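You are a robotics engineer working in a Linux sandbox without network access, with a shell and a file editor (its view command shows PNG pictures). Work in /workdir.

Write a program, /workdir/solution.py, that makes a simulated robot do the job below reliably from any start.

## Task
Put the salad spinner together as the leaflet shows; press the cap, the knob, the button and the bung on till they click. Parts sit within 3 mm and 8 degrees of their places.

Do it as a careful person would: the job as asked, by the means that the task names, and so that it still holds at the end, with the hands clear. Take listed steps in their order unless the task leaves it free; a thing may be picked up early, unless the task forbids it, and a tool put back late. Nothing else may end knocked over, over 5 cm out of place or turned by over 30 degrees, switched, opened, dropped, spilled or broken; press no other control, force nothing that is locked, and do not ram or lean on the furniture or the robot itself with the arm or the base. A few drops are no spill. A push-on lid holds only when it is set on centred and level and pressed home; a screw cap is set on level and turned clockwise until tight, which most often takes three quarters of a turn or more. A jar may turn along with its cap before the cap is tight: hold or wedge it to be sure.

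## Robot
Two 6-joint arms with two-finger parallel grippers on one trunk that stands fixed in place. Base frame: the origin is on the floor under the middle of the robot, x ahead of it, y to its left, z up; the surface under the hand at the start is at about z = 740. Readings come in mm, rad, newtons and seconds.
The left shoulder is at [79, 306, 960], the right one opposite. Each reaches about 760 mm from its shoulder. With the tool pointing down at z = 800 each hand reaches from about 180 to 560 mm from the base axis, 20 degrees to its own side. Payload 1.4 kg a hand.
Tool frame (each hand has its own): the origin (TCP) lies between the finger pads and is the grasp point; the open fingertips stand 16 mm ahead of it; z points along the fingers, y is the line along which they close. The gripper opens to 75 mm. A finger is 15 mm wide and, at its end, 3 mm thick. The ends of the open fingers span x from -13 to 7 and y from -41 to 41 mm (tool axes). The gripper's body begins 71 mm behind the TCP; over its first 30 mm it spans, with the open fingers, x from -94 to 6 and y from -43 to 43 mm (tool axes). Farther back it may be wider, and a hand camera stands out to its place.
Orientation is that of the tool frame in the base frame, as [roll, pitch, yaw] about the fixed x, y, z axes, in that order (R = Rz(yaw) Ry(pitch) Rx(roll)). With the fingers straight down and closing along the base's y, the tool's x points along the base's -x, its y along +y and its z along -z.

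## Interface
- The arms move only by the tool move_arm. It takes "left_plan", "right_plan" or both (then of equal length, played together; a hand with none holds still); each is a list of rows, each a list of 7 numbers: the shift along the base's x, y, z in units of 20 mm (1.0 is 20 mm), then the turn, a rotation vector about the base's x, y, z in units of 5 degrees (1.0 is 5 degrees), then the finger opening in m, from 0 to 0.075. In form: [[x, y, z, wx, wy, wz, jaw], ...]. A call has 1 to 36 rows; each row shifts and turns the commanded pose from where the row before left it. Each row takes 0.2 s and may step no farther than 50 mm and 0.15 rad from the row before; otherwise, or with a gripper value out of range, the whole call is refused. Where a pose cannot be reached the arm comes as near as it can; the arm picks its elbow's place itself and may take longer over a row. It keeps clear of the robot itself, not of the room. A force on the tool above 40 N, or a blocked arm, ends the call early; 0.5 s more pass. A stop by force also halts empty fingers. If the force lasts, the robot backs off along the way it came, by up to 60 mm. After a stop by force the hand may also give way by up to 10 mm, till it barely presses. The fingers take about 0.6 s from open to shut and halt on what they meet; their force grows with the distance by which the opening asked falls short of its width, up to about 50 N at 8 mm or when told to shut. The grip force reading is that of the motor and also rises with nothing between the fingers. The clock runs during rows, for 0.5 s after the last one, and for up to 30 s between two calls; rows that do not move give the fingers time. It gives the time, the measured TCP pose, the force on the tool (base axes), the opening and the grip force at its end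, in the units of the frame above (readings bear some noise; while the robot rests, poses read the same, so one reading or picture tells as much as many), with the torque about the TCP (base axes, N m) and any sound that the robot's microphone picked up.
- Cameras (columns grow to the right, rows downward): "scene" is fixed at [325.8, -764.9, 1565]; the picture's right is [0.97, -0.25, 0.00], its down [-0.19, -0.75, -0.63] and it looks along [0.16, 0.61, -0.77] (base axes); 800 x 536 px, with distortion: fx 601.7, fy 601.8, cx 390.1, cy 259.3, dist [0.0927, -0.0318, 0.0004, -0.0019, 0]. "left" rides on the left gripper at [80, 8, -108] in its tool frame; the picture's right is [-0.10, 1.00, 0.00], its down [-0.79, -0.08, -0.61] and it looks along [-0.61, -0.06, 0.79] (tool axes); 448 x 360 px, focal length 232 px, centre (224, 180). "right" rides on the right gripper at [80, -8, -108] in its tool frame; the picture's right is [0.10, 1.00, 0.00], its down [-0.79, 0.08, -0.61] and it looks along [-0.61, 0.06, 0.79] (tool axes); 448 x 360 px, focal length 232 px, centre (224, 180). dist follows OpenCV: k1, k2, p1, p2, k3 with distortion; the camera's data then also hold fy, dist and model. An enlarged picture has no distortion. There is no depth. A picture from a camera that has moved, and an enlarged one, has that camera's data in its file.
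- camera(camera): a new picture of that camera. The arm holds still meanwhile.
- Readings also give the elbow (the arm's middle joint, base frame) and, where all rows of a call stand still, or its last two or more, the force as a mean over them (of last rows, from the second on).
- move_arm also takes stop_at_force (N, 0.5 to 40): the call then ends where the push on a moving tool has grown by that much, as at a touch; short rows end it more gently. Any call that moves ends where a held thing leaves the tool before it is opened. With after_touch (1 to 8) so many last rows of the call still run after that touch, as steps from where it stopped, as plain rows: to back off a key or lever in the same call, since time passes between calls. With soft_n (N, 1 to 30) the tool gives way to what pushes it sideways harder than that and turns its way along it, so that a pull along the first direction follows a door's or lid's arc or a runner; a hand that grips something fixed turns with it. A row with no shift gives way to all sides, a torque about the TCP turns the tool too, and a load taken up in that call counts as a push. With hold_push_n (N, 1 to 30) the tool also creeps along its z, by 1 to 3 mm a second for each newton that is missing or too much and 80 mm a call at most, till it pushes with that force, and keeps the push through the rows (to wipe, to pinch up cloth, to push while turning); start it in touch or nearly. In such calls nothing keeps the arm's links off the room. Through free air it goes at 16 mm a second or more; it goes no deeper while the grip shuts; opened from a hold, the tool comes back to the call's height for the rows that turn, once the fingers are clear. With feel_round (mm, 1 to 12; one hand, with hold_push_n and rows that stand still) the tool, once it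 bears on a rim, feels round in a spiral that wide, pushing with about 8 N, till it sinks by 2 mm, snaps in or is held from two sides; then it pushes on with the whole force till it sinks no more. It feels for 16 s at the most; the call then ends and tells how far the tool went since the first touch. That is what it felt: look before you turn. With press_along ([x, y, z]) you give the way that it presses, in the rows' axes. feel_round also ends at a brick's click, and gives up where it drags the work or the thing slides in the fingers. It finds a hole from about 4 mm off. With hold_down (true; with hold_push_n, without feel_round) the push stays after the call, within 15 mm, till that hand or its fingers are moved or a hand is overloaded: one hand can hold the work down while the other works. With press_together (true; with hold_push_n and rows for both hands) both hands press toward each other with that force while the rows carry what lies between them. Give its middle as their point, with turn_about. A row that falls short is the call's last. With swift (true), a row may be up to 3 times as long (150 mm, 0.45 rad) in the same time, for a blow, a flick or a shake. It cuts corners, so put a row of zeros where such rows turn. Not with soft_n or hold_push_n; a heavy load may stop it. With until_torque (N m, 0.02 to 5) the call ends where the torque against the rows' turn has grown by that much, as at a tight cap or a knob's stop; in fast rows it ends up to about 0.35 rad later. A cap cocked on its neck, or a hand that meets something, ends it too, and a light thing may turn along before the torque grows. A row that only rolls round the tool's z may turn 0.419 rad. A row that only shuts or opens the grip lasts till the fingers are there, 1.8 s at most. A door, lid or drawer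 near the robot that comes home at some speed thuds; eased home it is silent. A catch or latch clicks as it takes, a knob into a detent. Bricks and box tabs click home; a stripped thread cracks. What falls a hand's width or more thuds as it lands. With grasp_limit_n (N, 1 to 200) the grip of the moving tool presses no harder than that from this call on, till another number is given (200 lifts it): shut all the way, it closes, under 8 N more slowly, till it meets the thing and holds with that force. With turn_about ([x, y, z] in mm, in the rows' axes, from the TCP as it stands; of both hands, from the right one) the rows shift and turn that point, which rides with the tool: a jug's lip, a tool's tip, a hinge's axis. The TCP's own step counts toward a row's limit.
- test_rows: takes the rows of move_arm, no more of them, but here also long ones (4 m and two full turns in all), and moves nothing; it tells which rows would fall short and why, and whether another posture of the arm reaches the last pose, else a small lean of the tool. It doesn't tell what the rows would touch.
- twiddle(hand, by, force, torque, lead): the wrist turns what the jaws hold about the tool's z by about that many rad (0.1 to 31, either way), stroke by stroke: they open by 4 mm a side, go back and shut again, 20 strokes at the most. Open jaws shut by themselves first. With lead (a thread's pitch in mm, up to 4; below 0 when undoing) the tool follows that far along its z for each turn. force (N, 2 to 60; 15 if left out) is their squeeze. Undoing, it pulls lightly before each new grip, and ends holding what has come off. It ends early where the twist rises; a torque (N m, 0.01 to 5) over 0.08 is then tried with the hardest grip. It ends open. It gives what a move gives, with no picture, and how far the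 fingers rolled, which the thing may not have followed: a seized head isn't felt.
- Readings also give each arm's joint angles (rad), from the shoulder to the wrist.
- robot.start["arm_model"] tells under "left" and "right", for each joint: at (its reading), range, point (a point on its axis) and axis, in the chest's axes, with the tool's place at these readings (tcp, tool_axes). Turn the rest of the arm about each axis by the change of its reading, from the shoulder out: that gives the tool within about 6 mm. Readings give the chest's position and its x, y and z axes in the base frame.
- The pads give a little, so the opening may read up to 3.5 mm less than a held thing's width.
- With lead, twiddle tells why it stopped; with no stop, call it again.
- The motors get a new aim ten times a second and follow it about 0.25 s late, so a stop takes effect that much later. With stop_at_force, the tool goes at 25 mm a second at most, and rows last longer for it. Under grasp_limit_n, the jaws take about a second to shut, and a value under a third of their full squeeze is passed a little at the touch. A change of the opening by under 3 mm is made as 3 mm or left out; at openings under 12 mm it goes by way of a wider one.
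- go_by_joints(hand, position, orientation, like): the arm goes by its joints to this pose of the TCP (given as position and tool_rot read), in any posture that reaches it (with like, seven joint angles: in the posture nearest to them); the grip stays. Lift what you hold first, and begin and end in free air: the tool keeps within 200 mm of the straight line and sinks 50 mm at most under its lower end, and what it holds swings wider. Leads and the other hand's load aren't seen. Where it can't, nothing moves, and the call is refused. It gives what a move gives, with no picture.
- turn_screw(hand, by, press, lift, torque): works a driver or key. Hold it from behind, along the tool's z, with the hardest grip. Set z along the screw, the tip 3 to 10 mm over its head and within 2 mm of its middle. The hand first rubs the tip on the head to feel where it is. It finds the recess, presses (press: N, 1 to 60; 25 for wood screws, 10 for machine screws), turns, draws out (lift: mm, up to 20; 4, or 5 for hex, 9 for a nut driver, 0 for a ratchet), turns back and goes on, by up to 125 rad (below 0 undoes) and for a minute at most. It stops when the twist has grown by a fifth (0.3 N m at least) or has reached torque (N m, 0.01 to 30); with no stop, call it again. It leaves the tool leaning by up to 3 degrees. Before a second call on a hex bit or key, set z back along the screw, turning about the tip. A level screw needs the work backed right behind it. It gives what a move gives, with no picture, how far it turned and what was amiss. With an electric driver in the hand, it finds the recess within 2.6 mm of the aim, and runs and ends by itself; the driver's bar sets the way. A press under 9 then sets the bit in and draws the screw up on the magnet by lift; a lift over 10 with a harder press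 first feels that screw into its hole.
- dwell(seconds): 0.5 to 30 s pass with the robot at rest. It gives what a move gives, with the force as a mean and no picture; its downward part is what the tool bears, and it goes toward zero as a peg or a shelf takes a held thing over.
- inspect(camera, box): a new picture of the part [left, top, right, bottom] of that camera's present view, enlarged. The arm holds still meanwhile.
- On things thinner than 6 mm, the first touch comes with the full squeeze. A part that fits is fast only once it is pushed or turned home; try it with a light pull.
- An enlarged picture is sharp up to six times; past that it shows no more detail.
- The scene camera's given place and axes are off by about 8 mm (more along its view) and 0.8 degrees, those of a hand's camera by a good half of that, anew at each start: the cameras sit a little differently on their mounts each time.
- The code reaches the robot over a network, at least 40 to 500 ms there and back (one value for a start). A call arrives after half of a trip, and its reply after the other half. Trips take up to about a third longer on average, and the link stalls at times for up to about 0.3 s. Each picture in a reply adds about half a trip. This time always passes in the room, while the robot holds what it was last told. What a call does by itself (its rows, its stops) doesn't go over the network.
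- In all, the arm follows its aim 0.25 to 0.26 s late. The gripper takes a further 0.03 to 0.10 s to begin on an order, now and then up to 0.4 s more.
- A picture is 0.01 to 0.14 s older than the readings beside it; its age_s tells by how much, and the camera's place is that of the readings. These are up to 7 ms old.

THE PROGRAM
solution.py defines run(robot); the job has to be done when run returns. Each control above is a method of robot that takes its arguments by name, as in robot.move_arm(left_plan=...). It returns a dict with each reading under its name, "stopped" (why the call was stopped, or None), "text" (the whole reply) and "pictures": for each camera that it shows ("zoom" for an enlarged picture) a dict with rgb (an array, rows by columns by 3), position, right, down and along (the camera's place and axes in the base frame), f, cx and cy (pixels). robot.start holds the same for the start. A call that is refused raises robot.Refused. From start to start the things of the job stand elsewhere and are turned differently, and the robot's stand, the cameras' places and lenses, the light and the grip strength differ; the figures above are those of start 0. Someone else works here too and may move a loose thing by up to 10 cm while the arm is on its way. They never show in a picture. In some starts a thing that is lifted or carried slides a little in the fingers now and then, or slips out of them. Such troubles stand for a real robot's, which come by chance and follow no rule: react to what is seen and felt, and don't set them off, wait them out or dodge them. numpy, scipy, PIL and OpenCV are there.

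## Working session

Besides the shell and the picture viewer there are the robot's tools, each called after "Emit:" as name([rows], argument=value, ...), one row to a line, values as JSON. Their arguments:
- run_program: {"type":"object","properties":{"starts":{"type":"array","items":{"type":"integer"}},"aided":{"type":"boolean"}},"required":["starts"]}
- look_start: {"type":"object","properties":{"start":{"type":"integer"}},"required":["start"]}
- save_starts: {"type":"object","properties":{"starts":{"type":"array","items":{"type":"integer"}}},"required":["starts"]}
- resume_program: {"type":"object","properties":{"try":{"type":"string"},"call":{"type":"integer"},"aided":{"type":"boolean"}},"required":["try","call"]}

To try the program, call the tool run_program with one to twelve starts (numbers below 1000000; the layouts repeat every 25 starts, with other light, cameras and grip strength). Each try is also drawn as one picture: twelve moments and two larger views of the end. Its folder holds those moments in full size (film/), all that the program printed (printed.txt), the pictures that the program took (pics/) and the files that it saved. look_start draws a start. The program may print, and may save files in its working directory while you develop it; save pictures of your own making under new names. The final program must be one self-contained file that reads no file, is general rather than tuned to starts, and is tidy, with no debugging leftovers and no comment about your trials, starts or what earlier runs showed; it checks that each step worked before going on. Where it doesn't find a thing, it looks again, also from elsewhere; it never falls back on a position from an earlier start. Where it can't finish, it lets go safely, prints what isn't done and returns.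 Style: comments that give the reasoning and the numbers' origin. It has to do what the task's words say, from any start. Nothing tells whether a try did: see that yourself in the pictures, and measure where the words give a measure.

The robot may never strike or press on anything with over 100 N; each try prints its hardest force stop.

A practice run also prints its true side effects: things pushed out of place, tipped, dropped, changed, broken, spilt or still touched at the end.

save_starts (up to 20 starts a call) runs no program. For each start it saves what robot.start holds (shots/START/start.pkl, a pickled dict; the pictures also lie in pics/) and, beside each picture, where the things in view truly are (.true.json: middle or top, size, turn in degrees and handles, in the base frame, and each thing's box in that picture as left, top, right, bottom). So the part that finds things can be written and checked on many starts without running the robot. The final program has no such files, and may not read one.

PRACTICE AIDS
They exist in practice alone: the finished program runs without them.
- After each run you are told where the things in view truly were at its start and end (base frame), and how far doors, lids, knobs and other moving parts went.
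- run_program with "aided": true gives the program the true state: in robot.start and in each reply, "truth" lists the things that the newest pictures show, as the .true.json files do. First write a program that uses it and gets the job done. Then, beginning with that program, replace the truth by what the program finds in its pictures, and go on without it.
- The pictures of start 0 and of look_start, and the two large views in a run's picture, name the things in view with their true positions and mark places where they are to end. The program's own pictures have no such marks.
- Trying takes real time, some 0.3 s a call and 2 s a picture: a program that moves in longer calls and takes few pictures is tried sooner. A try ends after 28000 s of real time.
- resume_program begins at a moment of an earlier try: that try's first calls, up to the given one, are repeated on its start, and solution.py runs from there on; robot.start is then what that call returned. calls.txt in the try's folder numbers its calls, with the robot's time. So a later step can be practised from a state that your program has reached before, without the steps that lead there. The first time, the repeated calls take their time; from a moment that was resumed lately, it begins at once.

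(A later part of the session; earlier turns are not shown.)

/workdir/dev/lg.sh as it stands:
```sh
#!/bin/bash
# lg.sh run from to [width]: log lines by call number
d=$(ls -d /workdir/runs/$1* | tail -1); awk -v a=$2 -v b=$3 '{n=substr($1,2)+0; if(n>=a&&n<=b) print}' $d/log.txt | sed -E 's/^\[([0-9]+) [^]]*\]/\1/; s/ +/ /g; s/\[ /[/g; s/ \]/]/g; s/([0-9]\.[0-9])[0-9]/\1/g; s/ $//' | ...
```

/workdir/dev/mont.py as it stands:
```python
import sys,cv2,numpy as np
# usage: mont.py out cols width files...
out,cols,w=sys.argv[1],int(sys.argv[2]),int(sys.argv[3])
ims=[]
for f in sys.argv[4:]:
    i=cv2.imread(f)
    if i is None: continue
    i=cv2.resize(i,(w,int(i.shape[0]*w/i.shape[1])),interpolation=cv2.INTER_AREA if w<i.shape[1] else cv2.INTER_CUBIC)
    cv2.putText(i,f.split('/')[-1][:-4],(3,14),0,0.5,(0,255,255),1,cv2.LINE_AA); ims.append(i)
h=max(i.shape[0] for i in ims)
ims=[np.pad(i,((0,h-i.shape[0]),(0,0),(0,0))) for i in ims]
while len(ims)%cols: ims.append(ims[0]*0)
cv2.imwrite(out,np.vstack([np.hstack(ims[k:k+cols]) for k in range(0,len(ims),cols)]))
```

Emit:
run_program(starts=[76,77], aided=true)

```text
start 76: the program ran to its end; ended at 407 s after 320 calls; force stops 0; side effects: none; picture: runs/020_start76/film.png
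truly, at the start (base frame, mm): spinner bowl middle [508.0, 40.0, 790.0], turned -90.0 degrees; spinner basket middle [586.0, 380.0, 787.0], turned -90.0 degrees; drive plate middle [430.0, 256.0, 785.0], turned -90.0 degrees; spinner lid middle [570.0, -283.0, 761.0], turned -90.0 degrees; small gear middle [617.0, -115.0, 757.0], turned 20.0 degrees; planet gear middle [573.0, -128.0, 757.0], turned -90.0 degrees; planet gear middle [498.0, -118.0, 757.0], turned -8.0 degrees; planet gear middle [428.0, -91.0, 757.0], turned 43.0 degrees; crank wheel middle [386.0, -325.0, 768.0], turned 119.0 degrees; spacer collar middle [433.0, -208.0, 752.0], turned -90.0 degrees; brake plunger middle [623.0, 69.0, 751.0], turned 112.0 degrees; centre cap middle [373.0, -142.0, 755.0], turned -52.0 degrees; crank knob middle [638.0, 160.0, 754.0], turned -140.0 degrees; brake button middle [453.0, 428.0, 759.0], turned -90.0 degrees; bung middle [367.0, 460.0, 759.0], turned -176.0 degrees; gear board middle [508.0, -238.0, 744.0], turned -90.0 degrees
truly, at the end (base frame, mm): spinner bowl middle [454.0, 4.0, 790.0], turned -102.0 degrees; drive plate middle [456.0, 4.0, 862.0], turned -120.0 degrees; spinner lid middle [457.0, 5.0, 850.0], turned -89.0 degrees; small gear middle [617.0, -115.0, 757.0], turned 20.0 degrees; planet gear middle [573.0, -128.0, 757.0], turned -90.0 degrees; planet gear middle [498.0, -118.0, 757.0], turned -8.0 degrees; planet gear middle [428.0, -91.0, 757.0], turned 43.0 degrees; crank wheel middle [386.0, -325.0, 768.0], turned 119.0 degrees; spacer collar middle [433.0, -208.0, 752.0], turned -90.0 degrees; brake plunger middle [623.0, 69.0, 751.0], turned 112.0 degrees; centre cap middle [373.0, -142.0, 755.0], turned -52.0 degrees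; crank knob middle [638.0, 160.0, 754.0], turned -140.0 degrees; brake button middle [453.0, 428.0, 759.0], turned -90.0 degrees; bung middle [367.0, 460.0, 759.0], turned -176.0 degrees; checked napkin middle [437.0, -521.0, 765.0], its own corners [[418.0, -581.0, 741.0], [520.0, -509.0, 742.0], [496.0, -581.0, 787.0], [345.0, -535.0, 741.0]], 17% lying open
Fitting the basket: the basket is not to be seen in the fingers.
Fitting the lid: the right arm was stopped: out of reach.
Fitting the lid: the right arm cannot go that way.
Fitting the lid: the right arm cannot go that way.
Fitting the lid: the right arm cannot go that way.
Fitting the lid: the right arm cannot go that way.
Fitting the lid: the right arm cannot go that way.
Giving up: the lid could not be fitted.
Not fitted: lid, sun, planet, planet, planet, wheel, collar, cap, knob, plunger, button, bung.

start 77: the program ran to its end; ended at 696 s after 468 calls; force stops 3, the hardest at 49 N; side effects: none; picture: runs/020_start77/film.png
truly, at the start (base frame, mm): spinner bowl middle [408.0, -10.0, 790.0], turned -90.0 degrees; spinner basket middle [561.0, 340.0, 787.0], turned -28.0 degrees; drive plate middle [313.0, 209.0, 785.0], turned -93.0 degrees; spinner lid middle [470.0, -333.0, 761.0], turned -90.0 degrees; small gear middle [556.0, -153.0, 757.0], turned 175.0 degrees; planet gear middle [473.0, -178.0, 757.0], turned -90.0 degrees; planet gear middle [397.0, -182.0, 757.0], turned -167.0 degrees; planet gear middle [255.0, -156.0, 757.0], turned -93.0 degrees; crank wheel middle [287.0, -393.0, 768.0], turned -69.0 degrees; spacer collar middle [328.0, -244.0, 752.0], turned -99.0 degrees; brake plunger middle [484.0, 135.0, 759.0], turned -175.0 degrees; centre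 cap middle [283.0, -224.0, 755.0], turned 143.0 degrees; crank knob middle [530.0, 51.0, 751.0], turned 105.0 degrees; brake button middle [292.0, 431.0, 757.0], turned -109.0 degrees; bung middle [253.0, 359.0, 759.0], turned -158.0 degrees; gear board middle [408.0, -288.0, 744.0], turned -90.0 degrees
truly, at the end (base frame, mm): drive plate middle [409.0, -11.0, 862.0], turned -129.0 degrees; spinner lid middle [409.0, -11.0, 846.0], turned -93.0 degrees; small gear middle [409.0, -11.0, 853.0], turned 95.0 degrees; planet gear middle [473.0, -178.0, 757.0], turned -90.0 degrees; planet gear middle [397.0, -182.0, 757.0], turned -167.0 degrees; planet gear middle [256.0, -161.0, 757.0], turned -84.0 degrees; crank wheel middle [287.0, -393.0, 768.0], turned -69.0 degrees; spacer collar middle [328.0, -244.0, 752.0], turned -99.0 degrees; brake plunger middle [484.0, 135.0, 759.0], turned -175.0 degrees; centre cap middle [283.0, -224.0, 755.0], turned 143.0 degrees; crank knob middle [530.0, 51.0, 751.0], turned 105.0 degrees; brake button middle [292.0, 431.0, 757.0], turned -109.0 degrees; bung middle [253.0, 358.0, 759.0], turned -158.0 degrees; checked napkin middle [337.0, -571.0, 765.0], its own corners [[318.0, -631.0, 741.0], [420.0, -560.0, 742.0], [396.0, -631.0, 787.0], [244.0, -585.0, 741.0]], 17% lying open
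Fitting the sun: the fingers did not get the sun.
Fitting the sun: the fingers did not get the sun.
Fitting the sun: the fingers did not get the sun.
Fitting the sun: the sun is not where it was.
Fitting the planet: the left arm was stopped: stopped in row 5 (left hand): the force on the tool passed its limit at 49 N (the readings are from after the stop); the commanded pose is now the measured one.
Fitting the planet: the left arm was stopped: stopped in row 5 (left hand): the force on the tool passed its limit at 49 N (the readings are from after the stop); the commanded pose is now the measured one.
Fitting the planet: the left arm was stopped: stopped in row 5 (left hand): the force on the tool passed its limit at 48 N (the readings are from after the stop); the commanded pose is now the measured one.
Fitting the planet: the fingers did not get the planet.
Fitting the planet: the fingers did not get the planet.
Fitting the planet: the fingers did not get the planet.
Giving up: the planet could not be fitted.
Not fitted: planet, planet, planet, wheel, collar, cap, knob, plunger, button, bung.
```

```bash
cd /workdir; dev/lg.sh 020_start76 0 100000 330 | grep -E "=====|TROUBLE|truth|FOUND|hindr|board |WORK|ENTRY" | cut -c1-400; dev/lg.sh 020_start77 0 100000 400 | grep -E "=====|TROUBLE|truth|FOUND|hindr|board |WORK|ENTRY" | cut -c1-400
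```

```text
46 board 0.465800608236959 [500. 318. 748.]
46 board 0.621122104915109 [506. -238. 748.]
47 fit scene px0.5 board m0.8 n115 s2.7 ok d [2.5 1.5 -2.4] [-0.3 0.0 0.2]
47 fit scene px0.5 board m0.9 n166 s2.7 ok d [-1.5 0.6 -2.6] [0.2 0.1 -0.6]
103 FOUND bowl[504. 42. 790.]t0 basket[576. 382. 787.]t0 plate[424. 256. 785.]t0 lid[568. -282. 762.]t0 sun[614. -113. 758.]t0 planet[495. -116. 757.]t0 planet[425. -90. 757.]t0 planet[570. -126. 758.]t0 wheel[384. -325. 769.]t0 collar[431. -207. 752.]t0 knob[632. 163. 754.]t97 cap[370. -140. 756.]t0 plunger[621. 68. 751.]t0 but
103 hindrance here 27.46414561101368 ['sun', 'planet', 'knob', 'plunger']
103 hindrance [452.6 1.3 740.] 3.64715778433047
103 hindrance [452.6 46.3 740.] 3.605190527540137
103 hindrance [452.6 76.3 740.] 4.19550486049452
103 hindrance [407.6 16.3 740.] 4.12893171293403
103 hindrance [407.6 46.3 740.] 4.04292030154152
103 hindrance [407.6 76.3 740.] 4.25400820907515
128 ===== basket left from [576. 382. 787.] t0 lean 15>15 w 18 drop 0.0 cost 0.6/0.6
148 TROUBLE the basket is not to be seen in the fingers
159 ===== basket left from [577. 380. 787.] t0 lean 15>15 w 18 drop 0.0 cost 0.6/0.6
210 truth [([455.0, 3.0, 791.0], 0, [752.0, 830.0])] [([454.0, 4.0, 790.0], 0, [740.0, 840.0])]
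210 ===== plate left from [424. 257. 785.] t0 lean 20>20 w 12 drop 0.0 cost 0.2/0.2
259 truth [([455.0, 4.0, 862.0], 0, [825.0, 899.0])] [([454.0, 4.0, 790.0], 0, [740.0, 840.0])]
259 ===== lid right from [567. -282. 762.] t0 lean 30>30 w 5 drop 0.0 cost 0.5/0.5
311 TROUBLE the right arm was stopped: out of reach
311 ===== lid left from [453. 6. 851.] t0 lean 20>20 w 5 drop 0.0 cost 0.4/0.4
312 TROUBLE the right arm cannot go that way
312 ===== lid left from [453. 6. 851.] t0 lean 20>20 w 5 drop 0.0 cost 0.4/0.4
313 TROUBLE the right arm cannot go that way
313 ===== lid left from [453. 6. 851.] t0 lean 20>20 w 5 drop 0.0 cost 0.4/0.4
314 TROUBLE the right arm cannot go that way
314 ===== lid left from [453. 6. 851.] t0 lean 20>20 w 5 drop 0.0 cost 0.4/0.4
315 TROUBLE the right arm cannot go that way
315 ===== lid left from [453. 6. 851.] t0 lean 20>20 w 5 drop 0.0 cost 0.4/0.4
316 TROUBLE the right arm cannot go that way
44 board 0.496618363988681 [402. 274. 748.]
44 board 0.4176438699557085 [414. -284. 748.]
45 fit scene px0.6 board m0.8 n162 s7.9 ok d [-7.0 -2.0 -4.1] [-0.6 0.2 0.1]
45 fit scene px0.6 board m0.8 n174 s7.9 ok d [-2.9 0.9 -4.2] [0.5 0.3 -0.3]
59 FOUND bowl[415. -5. 790.]t0 basket[569. 345. 785.]t0 plate[320. 215. 785.]t0 lid[476. -329. 761.]t0 sun[559. -147. 764.]t1 planet[260. -150. 761.]t0 planet[479. -173. 758.]t0 planet[403. -177. 758.]t0 wheel[292. -388. 769.]t0 collar[334. -239. 753.]t0 knob[536. 56. 750.]t83 cap[289. -219. 756.]t0 plunger[491. 140. 759.]t0 button[299. 436. 757.]t28 bung[260. 364. 759.]t0 board[401. 273. 748.]t0 
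59 hindrance here 4.34696856904962 ['sun', 'planet', 'knob', 'plunger']
59 ===== basket left from [569. 345. 785.] t0 lean 10>10 w 18 drop 0.0 cost 0.6/0.6
97 truth [([408.0, -11.0, 791.0], 0, [752.0, 830.0])] [([408.0, -10.0, 790.0], 0, [740.0, 840.0])]
97 ===== plate right from [320. 215. 785.] t0 lean 30>30 w 12 drop 0.0 cost 0.3/0.3
140 truth [([409.0, -11.0, 862.0], 0, [825.0, 899.0])] [([408.0, -10.0, 790.0], 0, [740.0, 840.0])]
140 ===== lid right from [476. -329. 761.] t0 lean 20>20 w 5 drop 0.0 cost 0.5/0.5
194 truth [([409.0, -11.0, 846.0], 0, [833.0, 860.0])] [([408.0, -10.0, 790.0], 0, [740.0, 840.0])]
194 ===== sun right from [559. -147. 764.] t1 lean 25>26 w 18 drop 2.0 cost 0.9/0.9
211 TROUBLE the fingers did not get the sun
212 ===== sun right from [561. -148. 759.] t1 lean 26>26 w 18 drop 2.0 cost 0.9/0.9
225 TROUBLE the fingers did not get the sun
226 ===== sun right from [569. -143. 759.] t0 lean 25>26 w 18 drop 2.0 cost 0.9/0.9
241 TROUBLE the fingers did not get the sun
242 ===== sun right from [573. -141. 759.] t0 lean 25>26 w 18 drop 2.0 cost 0.9/0.9
247 TROUBLE the sun is not where it was
253 ===== sun REST [400.7 188.3 759.6] t90 right from [603. -132. 752.] t88 lean 32>30 w 18 drop 0.0 cost 2.8/10.9
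278 ===== sun left from [407. 200. 761.] t90 lean 40>50 w 18 drop 2.0 cost 1.9/1.9
330 truth [([409.0, -11.0, 853.0], 0, [844.0, 863.0])] []
330 ===== planet left from [261. -151. 761.] t0 lean 10>10 w 14 drop 1.0 cost 1.6/1.6
355 TROUBLE the left arm was stopped: stopped in row 5 (left hand): the force on the tool passed its limit at 49 N (the readings are from after the stop); the commanded pose is now the measured one
366 ===== planet left from [262. -152. 763.] t1 lean 11>10 w 14 drop 1.0 cost 1.5/1.5
386 TROUBLE the left arm was stopped: stopped in row 5 (left hand): the force on the tool passed its limit at 49 N (the readings are from after the stop); the commanded pose is now the measured one
396 ===== planet left from [260. -163. 765.] t1 lean 11>10 w 14 drop 1.0 cost 1.5/1.5
416 TROUBLE the left arm was stopped: stopped in row 5 (left hand): the force on the tool passed its limit at 48 N (the readings are from after the stop); the commanded pose is now the measured one
426 ===== planet right from [261. -162. 762.] t0 lean 15>15 w 14 drop 1.0 cost 2.3/2.3
440 TROUBLE the fingers did not get the planet
441 ===== planet right from [262. -162. 760.] t0 lean 10>10 w 14 drop 1.0 cost 1.5/1.5
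454 TROUBLE the fingers did not get the planet
454 ===== planet right from [263. -160. 759.] t1 lean 10>10 w 14 drop 1.0 cost 1.4/1.4
466 TROUBLE the fingers did not get the planet
```

```bash
cd /workdir && dev/lg.sh 020_start77 38 59 140 | grep -v "^[0-9]* move"; echo ...; dev/lg.sh 020_start77 195 225 150
```

```text
40 fit right px0.6 lid m0.7 n475 s0.8 ok d [-0.2 -1.1 0.2] [0.4 0.0 -0.1]
40 fit right px0.9 wheel m0.8 n157 s0.6 ok d [-0.5 0.1 0.4] [0.2 0.1 -0.0]
40 fit right px0.4 bowl m0.7 n93 s3.4 ok d [0.4 0.2 3.1] [0.7 0.1 -1.5]
40 fit right px0.3 basket m0.5 n22 s0.9 ok d [2.2 -0.5 0.3] [0.1 0.1 -0.3]
40 fit right px0.3 plate m0.7 n13 s0.1 BAD d [0.1 -0.0 -0.7] [0.0 -0.0 -0.4]
41 test right hand would fall short: row 7, 8, 9, 10 (row 7: the arm would meet the robot's body; short by 14.0 mm and 0.12 rad; no clear po
42 fit right px0.6 lid m0.7 n474 s0.1 ok d [0.1 -0.1 0.2] [0.0 0.0 -0.0]
42 fit right px0.9 wheel m0.8 n156 s0.1 ok d [0.1 -0.1 0.0] [0.0 0.1 0.0]
42 fit right px0.4 bowl m0.7 n91 s0.5 ok d [0.5 0.2 0.5] [-0.0 0.3 0.0]
42 fit right px0.3 basket m0.6 n21 s0.2 ok d [1.0 -0.3 0.6] [0.0 0.0 -0.1]
42 fit right px0.3 plate m0.4 n14 s0.1 BAD d [-0.0 0.0 0.4] [0.0 0.0 0.1]
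44 board 0.496618363988681 [402. 274. 748.]
44 board 0.4176438699557085 [414. -284. 748.]
45 fit scene px0.6 board m0.8 n162 s7.9 ok d [-7.0 -2.0 -4.1] [-0.6 0.2 0.1]
45 fit scene px0.6 board m0.8 n174 s7.9 ok d [-2.9 0.9 -4.2] [0.5 0.3 -0.3]
45 fit scene px0.6 bowl m0.8 n284 s0.3 ok d [0.1 0.2 -0.2] [-0. -0.1 -0.2]
45 fit scene px0.6 basket m0.7 n236 s0.0 ok d [-0.0 0.0 0.0] [-0.0 -0.0 -0.2]
45 fit scene px0.6 plate m0.8 n156 s0.1 ok d [0.0 0.1 0.0] [-0.0 0.0 0.5]
45 fit scene px0.6 lid m0.7 n491 s0.0 ok d [-0.0 0. 0.1] [-0.0 -0.0 -0.0]
45 fit scene px0.6 wheel m0.7 n125 s0.1 ok d [-0.1 -0.0 0.1] [-0.0 -0.0 -0.0]
46 fit scene px0.6 bowl m0.8 n284 s0.1 ok d [-0.0 0.1 -0.1] [-0.0 -0.1 -0.0]
46 fit scene px0.6 plate m0.8 n156 s0.1 ok d [0.0 0.1 0.0] [-0.0 0.0 0.1]
46 fit scene px0.6 basket m0.7 n236 s0.0 ok d [-0.0 0.0 0.0] [-0.0 -0.0 -0.1]
46 fit scene px0.6 lid m0.7 n491 s0.0 ok d [-0.0 0.0 0.0] [-0.0 -0.0 -0.0]
46 fit scene px0.6 wheel m0.7 n126 s0.0 ok d [-0.0 -0.0 0.0] [-0.0 -0.0 -0.]
47 clue scene knob [528. 54. 772.5] -> knob 1.7 [530.7 79.5 746.3] tilt 84
47 fit scene px3.4 knob m0.9 n123 s0.0 ok d [0.2 0.0 -0.5] [0.0 0.0 0.0]
48 clue scene button [298. 434. 759.5] -> button 1.8 [298.2 430.8 746.9] tilt 28
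48 fit scene px3.5 button m0.9 n156 s0.0 ok d [0.0 0.0 -0.2] [0.0 -0.0 0.0]
49 clue scene planet [402. -176. 757.5] -> planet 1.8 [402.2 -176.7 750.6] tilt 0
49 fit scene px3.6 planet m0.8 n109 s0.0 ok d [-0.9 0.5 3.2] [-0.1 -0.2 -0.]
50 clue scene planet [478. -172. 757.5] -> planet 1.8 [477.9 -172.8 750.7] tilt 0
50 fit scene px3.5 planet m0.8 n105 s0.0 ok d [-1.3 0.6 3.6] [-0.1 -0.1 -0.]
51 clue scene planet [260. -150. 757.5] -> planet 1.7 [259.7 -150.0 754.1] tilt 0
51 fit scene px3.7 planet m0.8 n118 s0.0 ok d [-0.8 0.7 4.4] [-0.0 0.0 -0.]
52 clue scene sun [260. 364. 757.5] -> bung 1.8 [260.3 364.6 746.6] tilt 0
52 fit scene px3.6 bung m0.8 n231 s0.0 ok d [0.1 0.2 -0.8] [-0.0 0.0 -0.]
53 clue scene sun [562. -148. 757.5] -> sun 1.6 [558.1 -147.1 756.3] tilt 1
53 fit scene px3.4 sun m0.8 n146 s0.3 ok d [-7.3 2.4 15.2] [-0.0 0.2 -0.]
54 clue scene cap [334. -238. 755.5] -> collar 1.7 [333.4 -238.9 748.8] tilt 0
54 fit scene px3.6 collar m0.9 n160 s0.0 ok d [-0.1 0.1 0.3] [0.0 -0.0 0.]
55 clue scene cap [216. -2. 755.5] -> cap 0.0
56 clue scene cap [282. 84. 755.5] -> cap 0.0
57 clue scene cap [608. -200. 755.5] -> cap 0.9 [618.3 -198.9 741.8] tilt 12
58 clue scene cap [290. -222. 755.5] -> cap 1.7 [288.5 -219.0 748.4] tilt 0
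58 fit scene px3.6 cap m0.9 n121 s0.0 ok d [-0.5 0.6 2.5] [0.0 0.1 -0.]
59 clue scene plunger [488. 140. 759.5] -> plunger 1.9 [491.4 140.4 746.4] tilt 2
59 fit scene px3.5 plunger m0.9 n89 s0.1 ok d [4.0 1.0 -9.6] [0.0 -0.1 -0.]
59 FOUND bowl[415. -5. 790.]t0 basket[569. 345. 785.]t0 plate[320. 215. 785.]t0 lid[476. -329. 761.]t0 sun[559. -147. 764.]t1 planet[260. -1
59 hindrance here 4.34696856904962 ['sun', 'planet', 'knob', 'plunger']
59 ===== basket left from [569. 345. 785.] t0 lean 10>10 w 18 drop 0.0 cost 0.6/0.6
...
196 move l 26 [-297.1 510.5 22.7] -> [75.4 551.7 1007.8] F [-0.5 1.9 1.4] w 74.9 0.1
198 move r 9 [121.2 -92.9 -129.9] -> [543.4 -156.4 813.4] F [0.3 1.4 1.1] w 36.4 0.1
200 fit right px6.3 sun m0.8 n254 s6.5 ok d [0.8 -1.3 -5.9] [0.4 -0.1 -0.]
201 fit scene px3.4 sun m0.6 n26 s0.6 ok d [-0.1 0.1 0.0] [-0.1 0.2 -0.]
202 move r 2 [2.1 0.1 -23.1] -> [544.5 -156. 789.8] F [-0.3 -0.1 1.7] w 36.4 0.1
203 fit right px7.7 sun m0.8 n313 s7.7 ok d [0.0 -1.5 -0.8] [0.4 0. -0.1]
204 move r 2 [0.4 -1.8 -7.5] -> [546. -157.5 782.9] F [-0.1 1.3 1.4] w 36.4 0.0
205 move r 2 [0.8 0.1 -4.4] -> [545.5 -157. 777.2] F [-2.2 -1.2 0.9] w 36.4 0.0
206 move r 1 [1.3 -0.2 1.3] -> [546.6 -157.2 777.3] F [-3.5 -0.5 0.9] w 36.4 0.0
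207 move r 1 [0.3 -0.2 1.2] -> [548. -156.6 778.7] F [0.3 0.2 0.] w 36.4 0.1
208 move r 1 [-1.1 -0.6 -0.1] -> [546.4 -157.6 777.3] F [2.8 1.1 -0.9] w 36.4 0.0
208 at grasp, off [0.5 0.1 1.2 -0.1 -0.2 -0.1]
209 move r 2 [0. 0. 0.] -> [547.5 -157. 778.3] F [0.6 -0.2 0.3] w 0.0 39.5
210 move r 2 [0. 0. 0.] -> [546.2 -157.2 777.5] F [3.2 1. -1.4] w 26.9 0.1
211 move r 3 [0.6 0.8 25.4] -> [550.3 -155.5 800.4] F [0.1 -0.1 -1.] w 26.9 0.1
211 TROUBLE the fingers did not get the sun
212 move r 6 [0.5 0.7 30.4] -> [549.9 -155.3 829.8] F [-0.9 -0.2 -1.9] w 26.9 0.1
212 ===== sun right from [561. -148. 759.] t1 lean 26>26 w 18 drop 2.0 cost 0.9/0.9
214 move r 2 [-2.6 -0.1 -25.7] -> [544.6 -157.8 810.1] F [1. -0.7 2.2] w 36.0 0.0
216 fit right px6.2 sun m0.9 n253 s14.5 ok d [8.0 5.5 0.6] [0.1 0.2 0.1]
217 fit scene sun not visible
218 move r 2 [10.0 6.2 -19.5] -> [553.9 -153. 789.8] F [-4. -0.5 0.4] w 36.0 0.2
219 fit right px7.7 sun m0.8 n313 s1.0 ok d [0.5 0.5 -0.4] [0.0 0.2 0.0]
220 move r 2 [0.3 2.3 -6.5] -> [554.8 -149.7 782.5] F [-3. -1.7 1.5] w 36.0 0.2
221 move r 1 [0.1 0.0 -3.3] -> [556. -150.1 780.1] F [0.4 0.2 0.8] w 36.0 0.1
222 move r 1 [-0.8 -0.2 -1.0] -> [555.2 -150.1 778.4] F [1.7 -0.1 1.3] w 36.0 0.0
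222 at grasp, off [-0.1 -0.0 0.6 -0.0 0.2 0.0]
223 move r 2 [0. 0. 0.] -> [556.9 -149.3 778.9] F [-3.2 -1.1 0.] w 0.0 44.0
224 move r 2 [0. 0. 0.] -> [556.8 -149. 778.8] F [-1.5 0.1 0.1] w 26.9 0.0
225 move r 3 [0.0 0.1 25.1] -> [558.3 -148.2 799.4] F [-0.3 -0.1 -1.8] w 26.9 0.0
225 TROUBLE the fingers did not get the sun
```

```bash
cd /workdir && dev/lg.sh 020_start77 0 60 140 | grep -E "fingers|test"; dev/lg.sh 020_start77 60 194 140 | grep -E "in hand|grasp"; ls runs/020_start77/v | grep jpg | awk '$1>"0198" && $1<"0222"' | tr '\n' ' '; python3 dev/mont.py tmp/m.png 3 520 runs/020_start77/v/020[03]r.jpg runs/020_start77/v/0219r.jpg $(ls runs/020_start77/v/00*r.jpg | head -3)
```

```text
14 fit left px4.0 fingers m0.8 n193 s3.4 ok d [2.8 -4.7 1.7] [-0.4 0.1 0.1]
14 fit left px1.7 fingers m0.8 n110 s2.0 ok d [0.1 -0.1 0.3] [-0.0 0.0 0.0]
19 fit left px4.0 fingers m0.8 n243 s0.5 ok d [-0.1 0.0 0.1] [-0.0 -0.0 -0.1]
19 fit left px1.7 fingers m0.7 n110 s1.1 ok d [0.1 0.0 0.2] [-0.0 0.0 0.0]
24 test left hand would fall short: row 8, 9 (row 8: the arm would meet the robot's body; short by 15.0 mm and 0.1 rad; no clear posture rea
31 fit right px4.0 fingers m0.5 n188 s1.1 ok d [1.9 -0.9 3.1] [-0.0 -0.0 0.0]
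31 fit right px1.8 fingers m0.5 n112 s0.3 ok d [0.0 0.0 0.1] [-0.0 0.2 -0.]
36 fit right px4.0 fingers m0.1 n241 s0.2 BAD d [-0.0 -0.0 -0.0] [-0.0 -0.0 0.0]
36 fit right px1.8 fingers m0.2 n112 s0.3 BAD d [0.1 0.0 0.0] [-0.0 0.1 -0.0]
41 test right hand would fall short: row 7, 8, 9, 10 (row 7: the arm would meet the robot's body; short by 14.0 mm and 0.12 rad; no clear po
71 at grasp, off [0.8 -0.1 0.0 -0.2 -0.0 -0.1]
74 in hand [-0.6 -0.0 -0.2 0.1 0.1 -0.0]
108 at grasp, off [0.2 -0.6 -0.0 -0.1 -0.0 -0.3]
111 in hand [1.8 1.2 -1.0 0.0 0.2 -0.0]
151 at grasp, off [0.5 -0.0 0.6 -0.0 0.1 0.0]
154 in hand [2.7 1.2 -2.0 -1.0 0.4 -2.2]
0200r.jpg 0201s.jpg 0203r.jpg 0216r.jpg 0217s.jpg 0219r.jpg 
```

View /workdir/tmp/m.png

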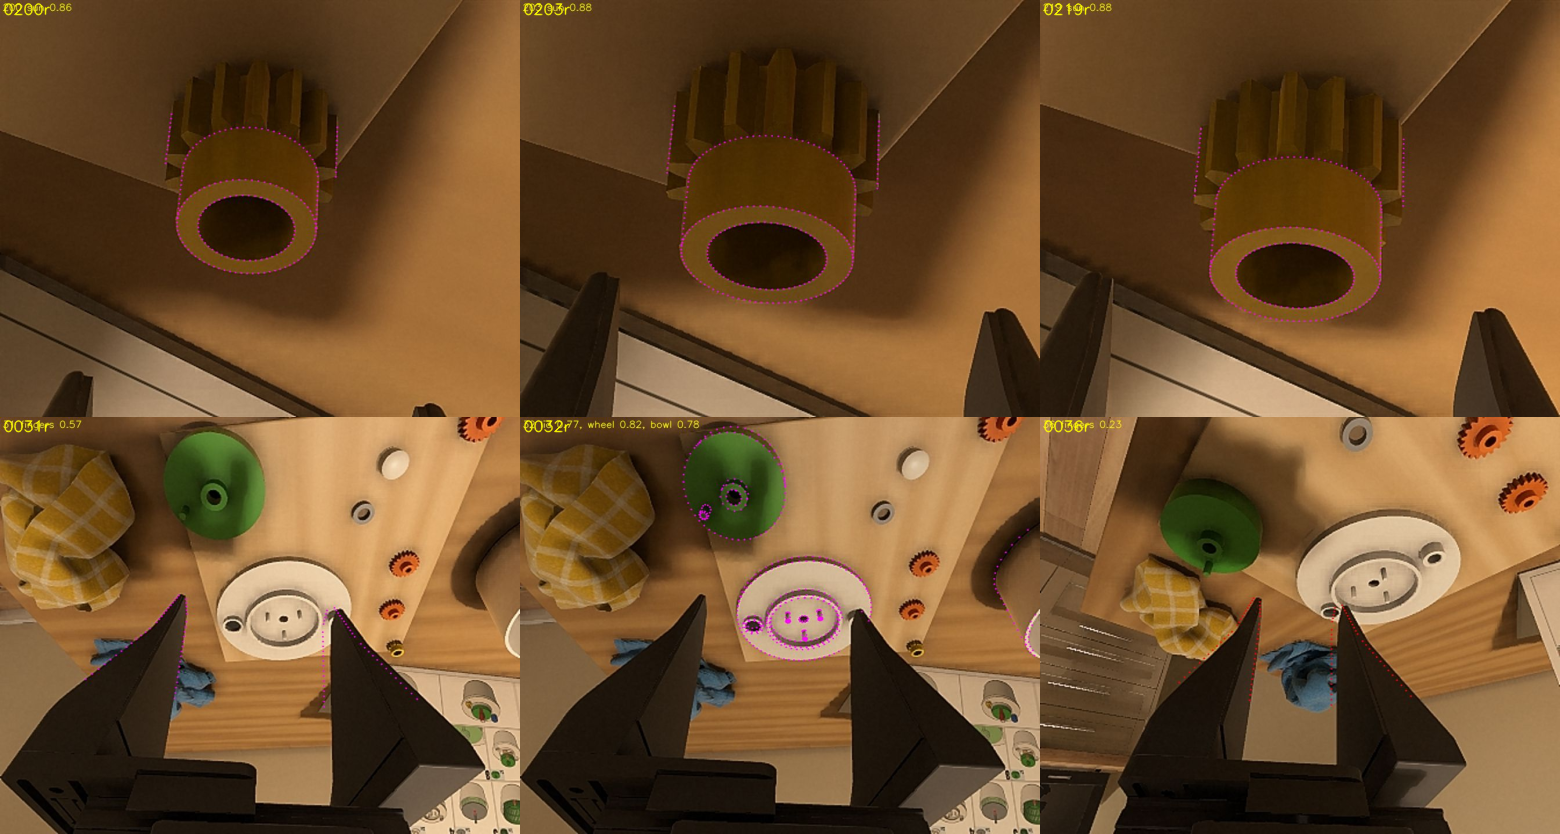

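```bash
cd /workdir && dev/lg.sh 020_start77 344 357 220 | grep -v "fit.*ok"; echo; dev/lg.sh 020_start76 138 149 150;  dev/lg.sh 020_start76 284 312 330 | grep -v "fit.*ok"
```

```text
344 move l 1 [-0.8 0.8 0.8] -> [250.7 -162.3 786.1] F [0.8 -3.4 -1.6] w 31.6 0.0
344 at grasp, off [-0.2 0.5 0.3 0.1 -0.1 -0.2]
345 move l 2 [0. 0. 0.] -> [250.5 -161.6 786.7] F [0. 1. 0.] w 12.7 56.6
346 move l 3 [-0.2 1.6 20.7] -> [250.5 -159.6 803.6] F [0.3 -0.2 -1.5] w 12.7 56.7
347 in hand [-0.9 0.3 -1.0 -0.7 0.1 0.1]
349 move l 17 [176.1 149.6 132.9] -> [425. -7.4 942.7] F [-2.2 1.4 0.] w 12.7 56.8
350 fit left basket not visible
350 fit left bowl not visible
352 move l 6 [6.5 -6.6 -39.3] -> [423.2 -7.2 920.6] F [-1.2 2.2 28.4] w 12.7 56.8
353 fit left px4.3 lid m0.7 n369 s9.0 LOOSE d [-2.4 0.6 -8.7] [0.5 0.8 -0.6]
354 fit scene planet not visible
354 seen at [-6.8 7.1 54.2] slant 0.6 doubt 0.4
355 move l 6 [6.8 -7.2 -34.2] -> [424.2 -8.3 926.2] F [-0.3 2.1 14.4] w 12.8 57.0 stopped in row 5 (left hand): the force on the tool passed its limit at 49 N (the readings are from after the stop) stops so far: 1, the h
355 TROUBLE the left arm was stopped: stopped in row 5 (left hand): the force on the tool passed its limit at 49 N (the readings are from after the stop); the commanded pose is now the measured one
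357 move l 22 [-172.8 -148.1 -123.1] -> [249.7 -156. 796.1] F [0.3 -0.9 1.9] w 12.7 56.5 stops so far: 1, the hardest at 49 N

138 move l 2 [-3.8 1.4 -0.0] -> [587.3 381.1 775.2] F [-4.9 -0.6 0.3] w 35.6 0.0
139 move l 1 [-1.4 2.4 1.2] -> [585. 383. 774.1] F [4.5 -0.2 0.9] w 35.6 0.0
140 move l 1 [0.6 2.0 2.2] -> [584.8 384.4 774.4] F [5.9 1. -0.4] w 35.6 0.1
140 at grasp, off [0.8 0.6 2.0 0.0 -0.2 0.0]
141 move l 2 [0. 0. 0.] -> [584.5 384.6 774.3] F [5.3 1.6 0.4] w 16.8 56.8
142 move l 6 [-0.6 0.9 25.1] -> [582.4 387.6 797.6] F [0.1 -1. -3.] w 16.8 56.7
143 fit left px1.8 basket m0.2 n476 s5.2 BAD d [-0.2 -0.1 -1.9] [-1.3 -3.5 -0.1]
143 in hand [-1.4 0. -1.7 0. 0. 0.]
145 move l 24 [-130.7 -395.6 88.3] -> [450.6 -6.7 887.9] F [1.1 -1.4 -1.3] w 16.8 57.2
146 fit left px1.1 bowl m0.7 n152 s3.5 ok d [-1.9 1. 1.4] [0.1 0.2 -0.0]
147 fit left px1.8 basket m0.3 n480 s2.3 BAD d [0.0 -0.1 -2.5] [-0.8 -2.9 -0.0]
147 fit left px1.8 basket m0.2 n480 s0.6 BAD d [0.7 -0. -2.1] [-3.1 -4.6 -0.1]
148 fit scene px2.4 basket m0.4 n363 s2.5 BAD d [-0.4 5.8 6.9] [3.3 -1.3 0.0]
148 TROUBLE the basket is not to be seen in the fingers
285 move l 29 [458.5 -459.2 -3.4] -> [531.1 122.6 1005.9] F [4.7 0. 1.2] w 74.9 0.1
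286 fit left wheel not visible
286 fit left basket not visible
289 seen at [-1.2 0.4 62.6] slant 0.3 doubt 0.2
290 move r 1 [1.2 0.0 -1.6] -> [439. 43.9 921.6] F [-0.1 -0.2 0.] w 4.6 57.2
290 steer 61.0 at [-0.3 1.0 62.4] slant 0.3 doubt 0.3
292 fit scene px2.3 plate m0.5 n53 s0.6 LOOSE d [0.7 1.4 0.0] [0.2 -0.2 0.4]
293 seen at [-0.6 -0.1 61.6] slant 0.4 doubt 0.4
294 move r 1 [0.7 0.4 -1.1] -> [439.7 44.7 920.6] F [-0.8 -1.3 -1.] w 4.6 57.0
294 steer 60.5 at [0.2 0.7 61.1] slant 0.3 doubt 0.3
295 move r 1 [-0.1 -0.4 -2.] -> [439.9 44.6 918.6] F [-0.5 0. -0.1] w 4.6 56.4
295 steer 59.2 at [0.3 0.6 59.1] slant 0.3 doubt 0.4
296 move r 1 [-0.3 -0.3 -2.] -> [440.4 44.8 917.6] F [0.7 0.7 2.3] w 4.6 57.0
296 steer 57.2 at [0.7 1.0 58.0] slant 0.3 doubt 0.4
297 move r 1 [-0.7 -0.7 -2.] -> [443.5 43.9 915.1] F [2.2 2.8 0.5] w 4.6 57.1
297 steer 56.1 at [3.8 0.1 56.0] slant 1.2 doubt 1.0
298 move r 1 [-3.1 -0.0 -1.2] -> [441. 44.3 913.1] F [0.7 1.6 -0.8] w 4.6 56.9
298 steer 54.1 at [1.6 0.0 53.8] slant 0.6 doubt 0.6
299 move r 1 [-1.6 0.2 -1.0] -> [438.9 43.4 910.8] F [2.4 3.2 -1.3] w 4.6 57.1
299 steer 52.8 at [-0.1 -1.4 51.5] slant 0.5 doubt 0.7
300 move r 2 [0.1 1.6 -7.0] -> [436.5 42.8 905.5] F [-0.5 1.1 -0.7] w 4.6 57.3
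300 steer 44.5 at [-2.2 -2.7 46.2] slant 0.8 doubt 1.1
301 move r 2 [2.2 2.9 -7.0] -> [438. 44.2 897.4] F [-3.2 -3. -2.] w 4.6 56.9
301 steer 39.2 at [-1.0 -1.2 38.0] slant 1.1 doubt 0.7
302 move r 2 [0.8 0.8 -6.4] -> [438.9 45.3 889.9] F [1.1 1.6 -1.5] w 4.6 57.1
302 steer 31.0 at [-0.6 0.7 30.2] slant 0.4 doubt 0.6
303 move r 2 [0.6 -0.6 -7.] -> [439.2 45.3 883.7] F [0.5 0.4 -0.3] w 4.6 57.5
303 steer 23.2 at [-0.4 1.1 23.8] slant 0.2 doubt 0.6
304 move r 2 [0.4 -1.0 -6.9] -> [439.4 45. 878.3] F [-0.3 -0.5 0.3] w 4.6 57.2
304 steer 16.9 at [-0.3 0.8 18.3] slant 0.2 doubt 0.7
305 move r 2 [0.3 -0.8 -7.] -> [440. 44.2 871.3] F [-0.5 -0.2 0.1] w 4.6 57.2
305 steer 11.4 at [0.2 0.1 11.2] slant 0.4 doubt 0.7
306 move r 2 [-0.2 -0.1 -7.] -> [440.3 44. 865.] F [0. -0.1 4.3] w 4.6 56.9
306 steer 4.3 at [0.4 -0.0 4.9] slant 0.4 doubt 0.7
307 move r 2 [-0.4 0.0 -4.6] -> [440.8 44.2 862.1] F [-0.4 1.4 8.3] w 4.6 56.9
307 steer 0.3 at [0.9 0.4 1.9] slant 0.6 doubt 0.8
308 move r 1 [0. 0. 3.3] -> [440.6 44.3 862.6] F [-0.5 0.2 3.8] w 4.6 57.4
309 move r 1 [0. 0. 1.5] -> [440.7 44.5 863.] F [-2.6 -0.8 -0.4] w 4.6 56.6
310 move r 2 [0. 0. 0.] -> [442.6 45.3 864.5] F [-1.9 -2.5 0.] w 12.5 0.0
311 move r 10 [-0.3 -0.0 72.6] -> [444.3 48.3 911.2] F [-1.1 -0.2 -1.3] w 12.5 0.0 right hand out of reach, approached as far as the arm can: row 8 (row 8: the arm would meet the other arm; short by 8.0 mm and 0.0 rad)
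311 TROUBLE the right arm was stopped: out of reach
311 ===== lid left from [453. 6. 851.] t0 lean 20>20 w 5 drop 0.0 cost 0.4/0.4
312 test right hand would fall short: row 1, 2, 3 (row 1: the arm would meet the other arm; short by 26.0 mm and 0.0 rad; another posture of the arm reaches the last pose)
312 TROUBLE the right arm cannot go that way
312 ===== lid left from [453. 6. 851.] t0 lean 20>20 w 5 drop 0.0 cost 0.4/0.4
```

```bash
cd /workdir && dev/lg.sh 020_start76 128 138 150; ls runs/020_start76/v | grep jpg | awk '$1>"0128" && $1<"0150"' | tr '\n' ' '; python3 dev/mont.py tmp/m.png 3 520 runs/020_start76/v/013[3-6]*.jpg runs/020_start76/v/014[378]*.jpg
```

```text
128 fit left px1.1 bowl m0.5 n293 s2.8 ok d [-0.2 -1.0 3.1] [-1.6 1.1 -0.]
128 ===== basket left from [576. 382. 787.] t0 lean 15>15 w 18 drop 0.0 cost 0.6/0.6
130 move l 18 [200.7 440.9 -8.1] -> [580.6 390.2 865.9] F [5.8 1. -0.1] w 35.6 0.1
132 fit left px1.7 basket m0.4 n621 s2.5 BAD d [1.7 -1.8 -1.0] [-0.2 -0.1 -0.0]
133 fit scene px2.3 basket m0.8 n717 s1.6 LOOSE d [2.5 0.3 -0.2] [0.1 0.4 -0.3]
134 move l 9 [3.1 -3.1 -73.2] -> [583. 386.9 797.2] F [0.9 0.7 0.6] w 35.6 0.1
135 fit left px1.6 basket m0.7 n508 s6.3 LOOSE d [0.3 -2.5 -4.2] [0.8 0.6 -0.6]
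136 move l 3 [2.8 -3.9 -15.6] -> [586. 382.8 781.7] F [-4.3 -0.9 0.1] w 35.6 0.0
137 move l 2 [-0.0 0.0 -5.3] -> [589.8 381.6 776.6] F [-5.3 -0.1 2.] w 35.6 0.0
138 move l 2 [-3.8 1.4 -0.0] -> [587.3 381.1 775.2] F [-4.9 -0.6 0.3] w 35.6 0.0
0128l.jpg 0132l.jpg 0133s.jpg 0135l.jpg 0143l.jpg 0146l.jpg 0147l.jpg 0148s.jpg 
```

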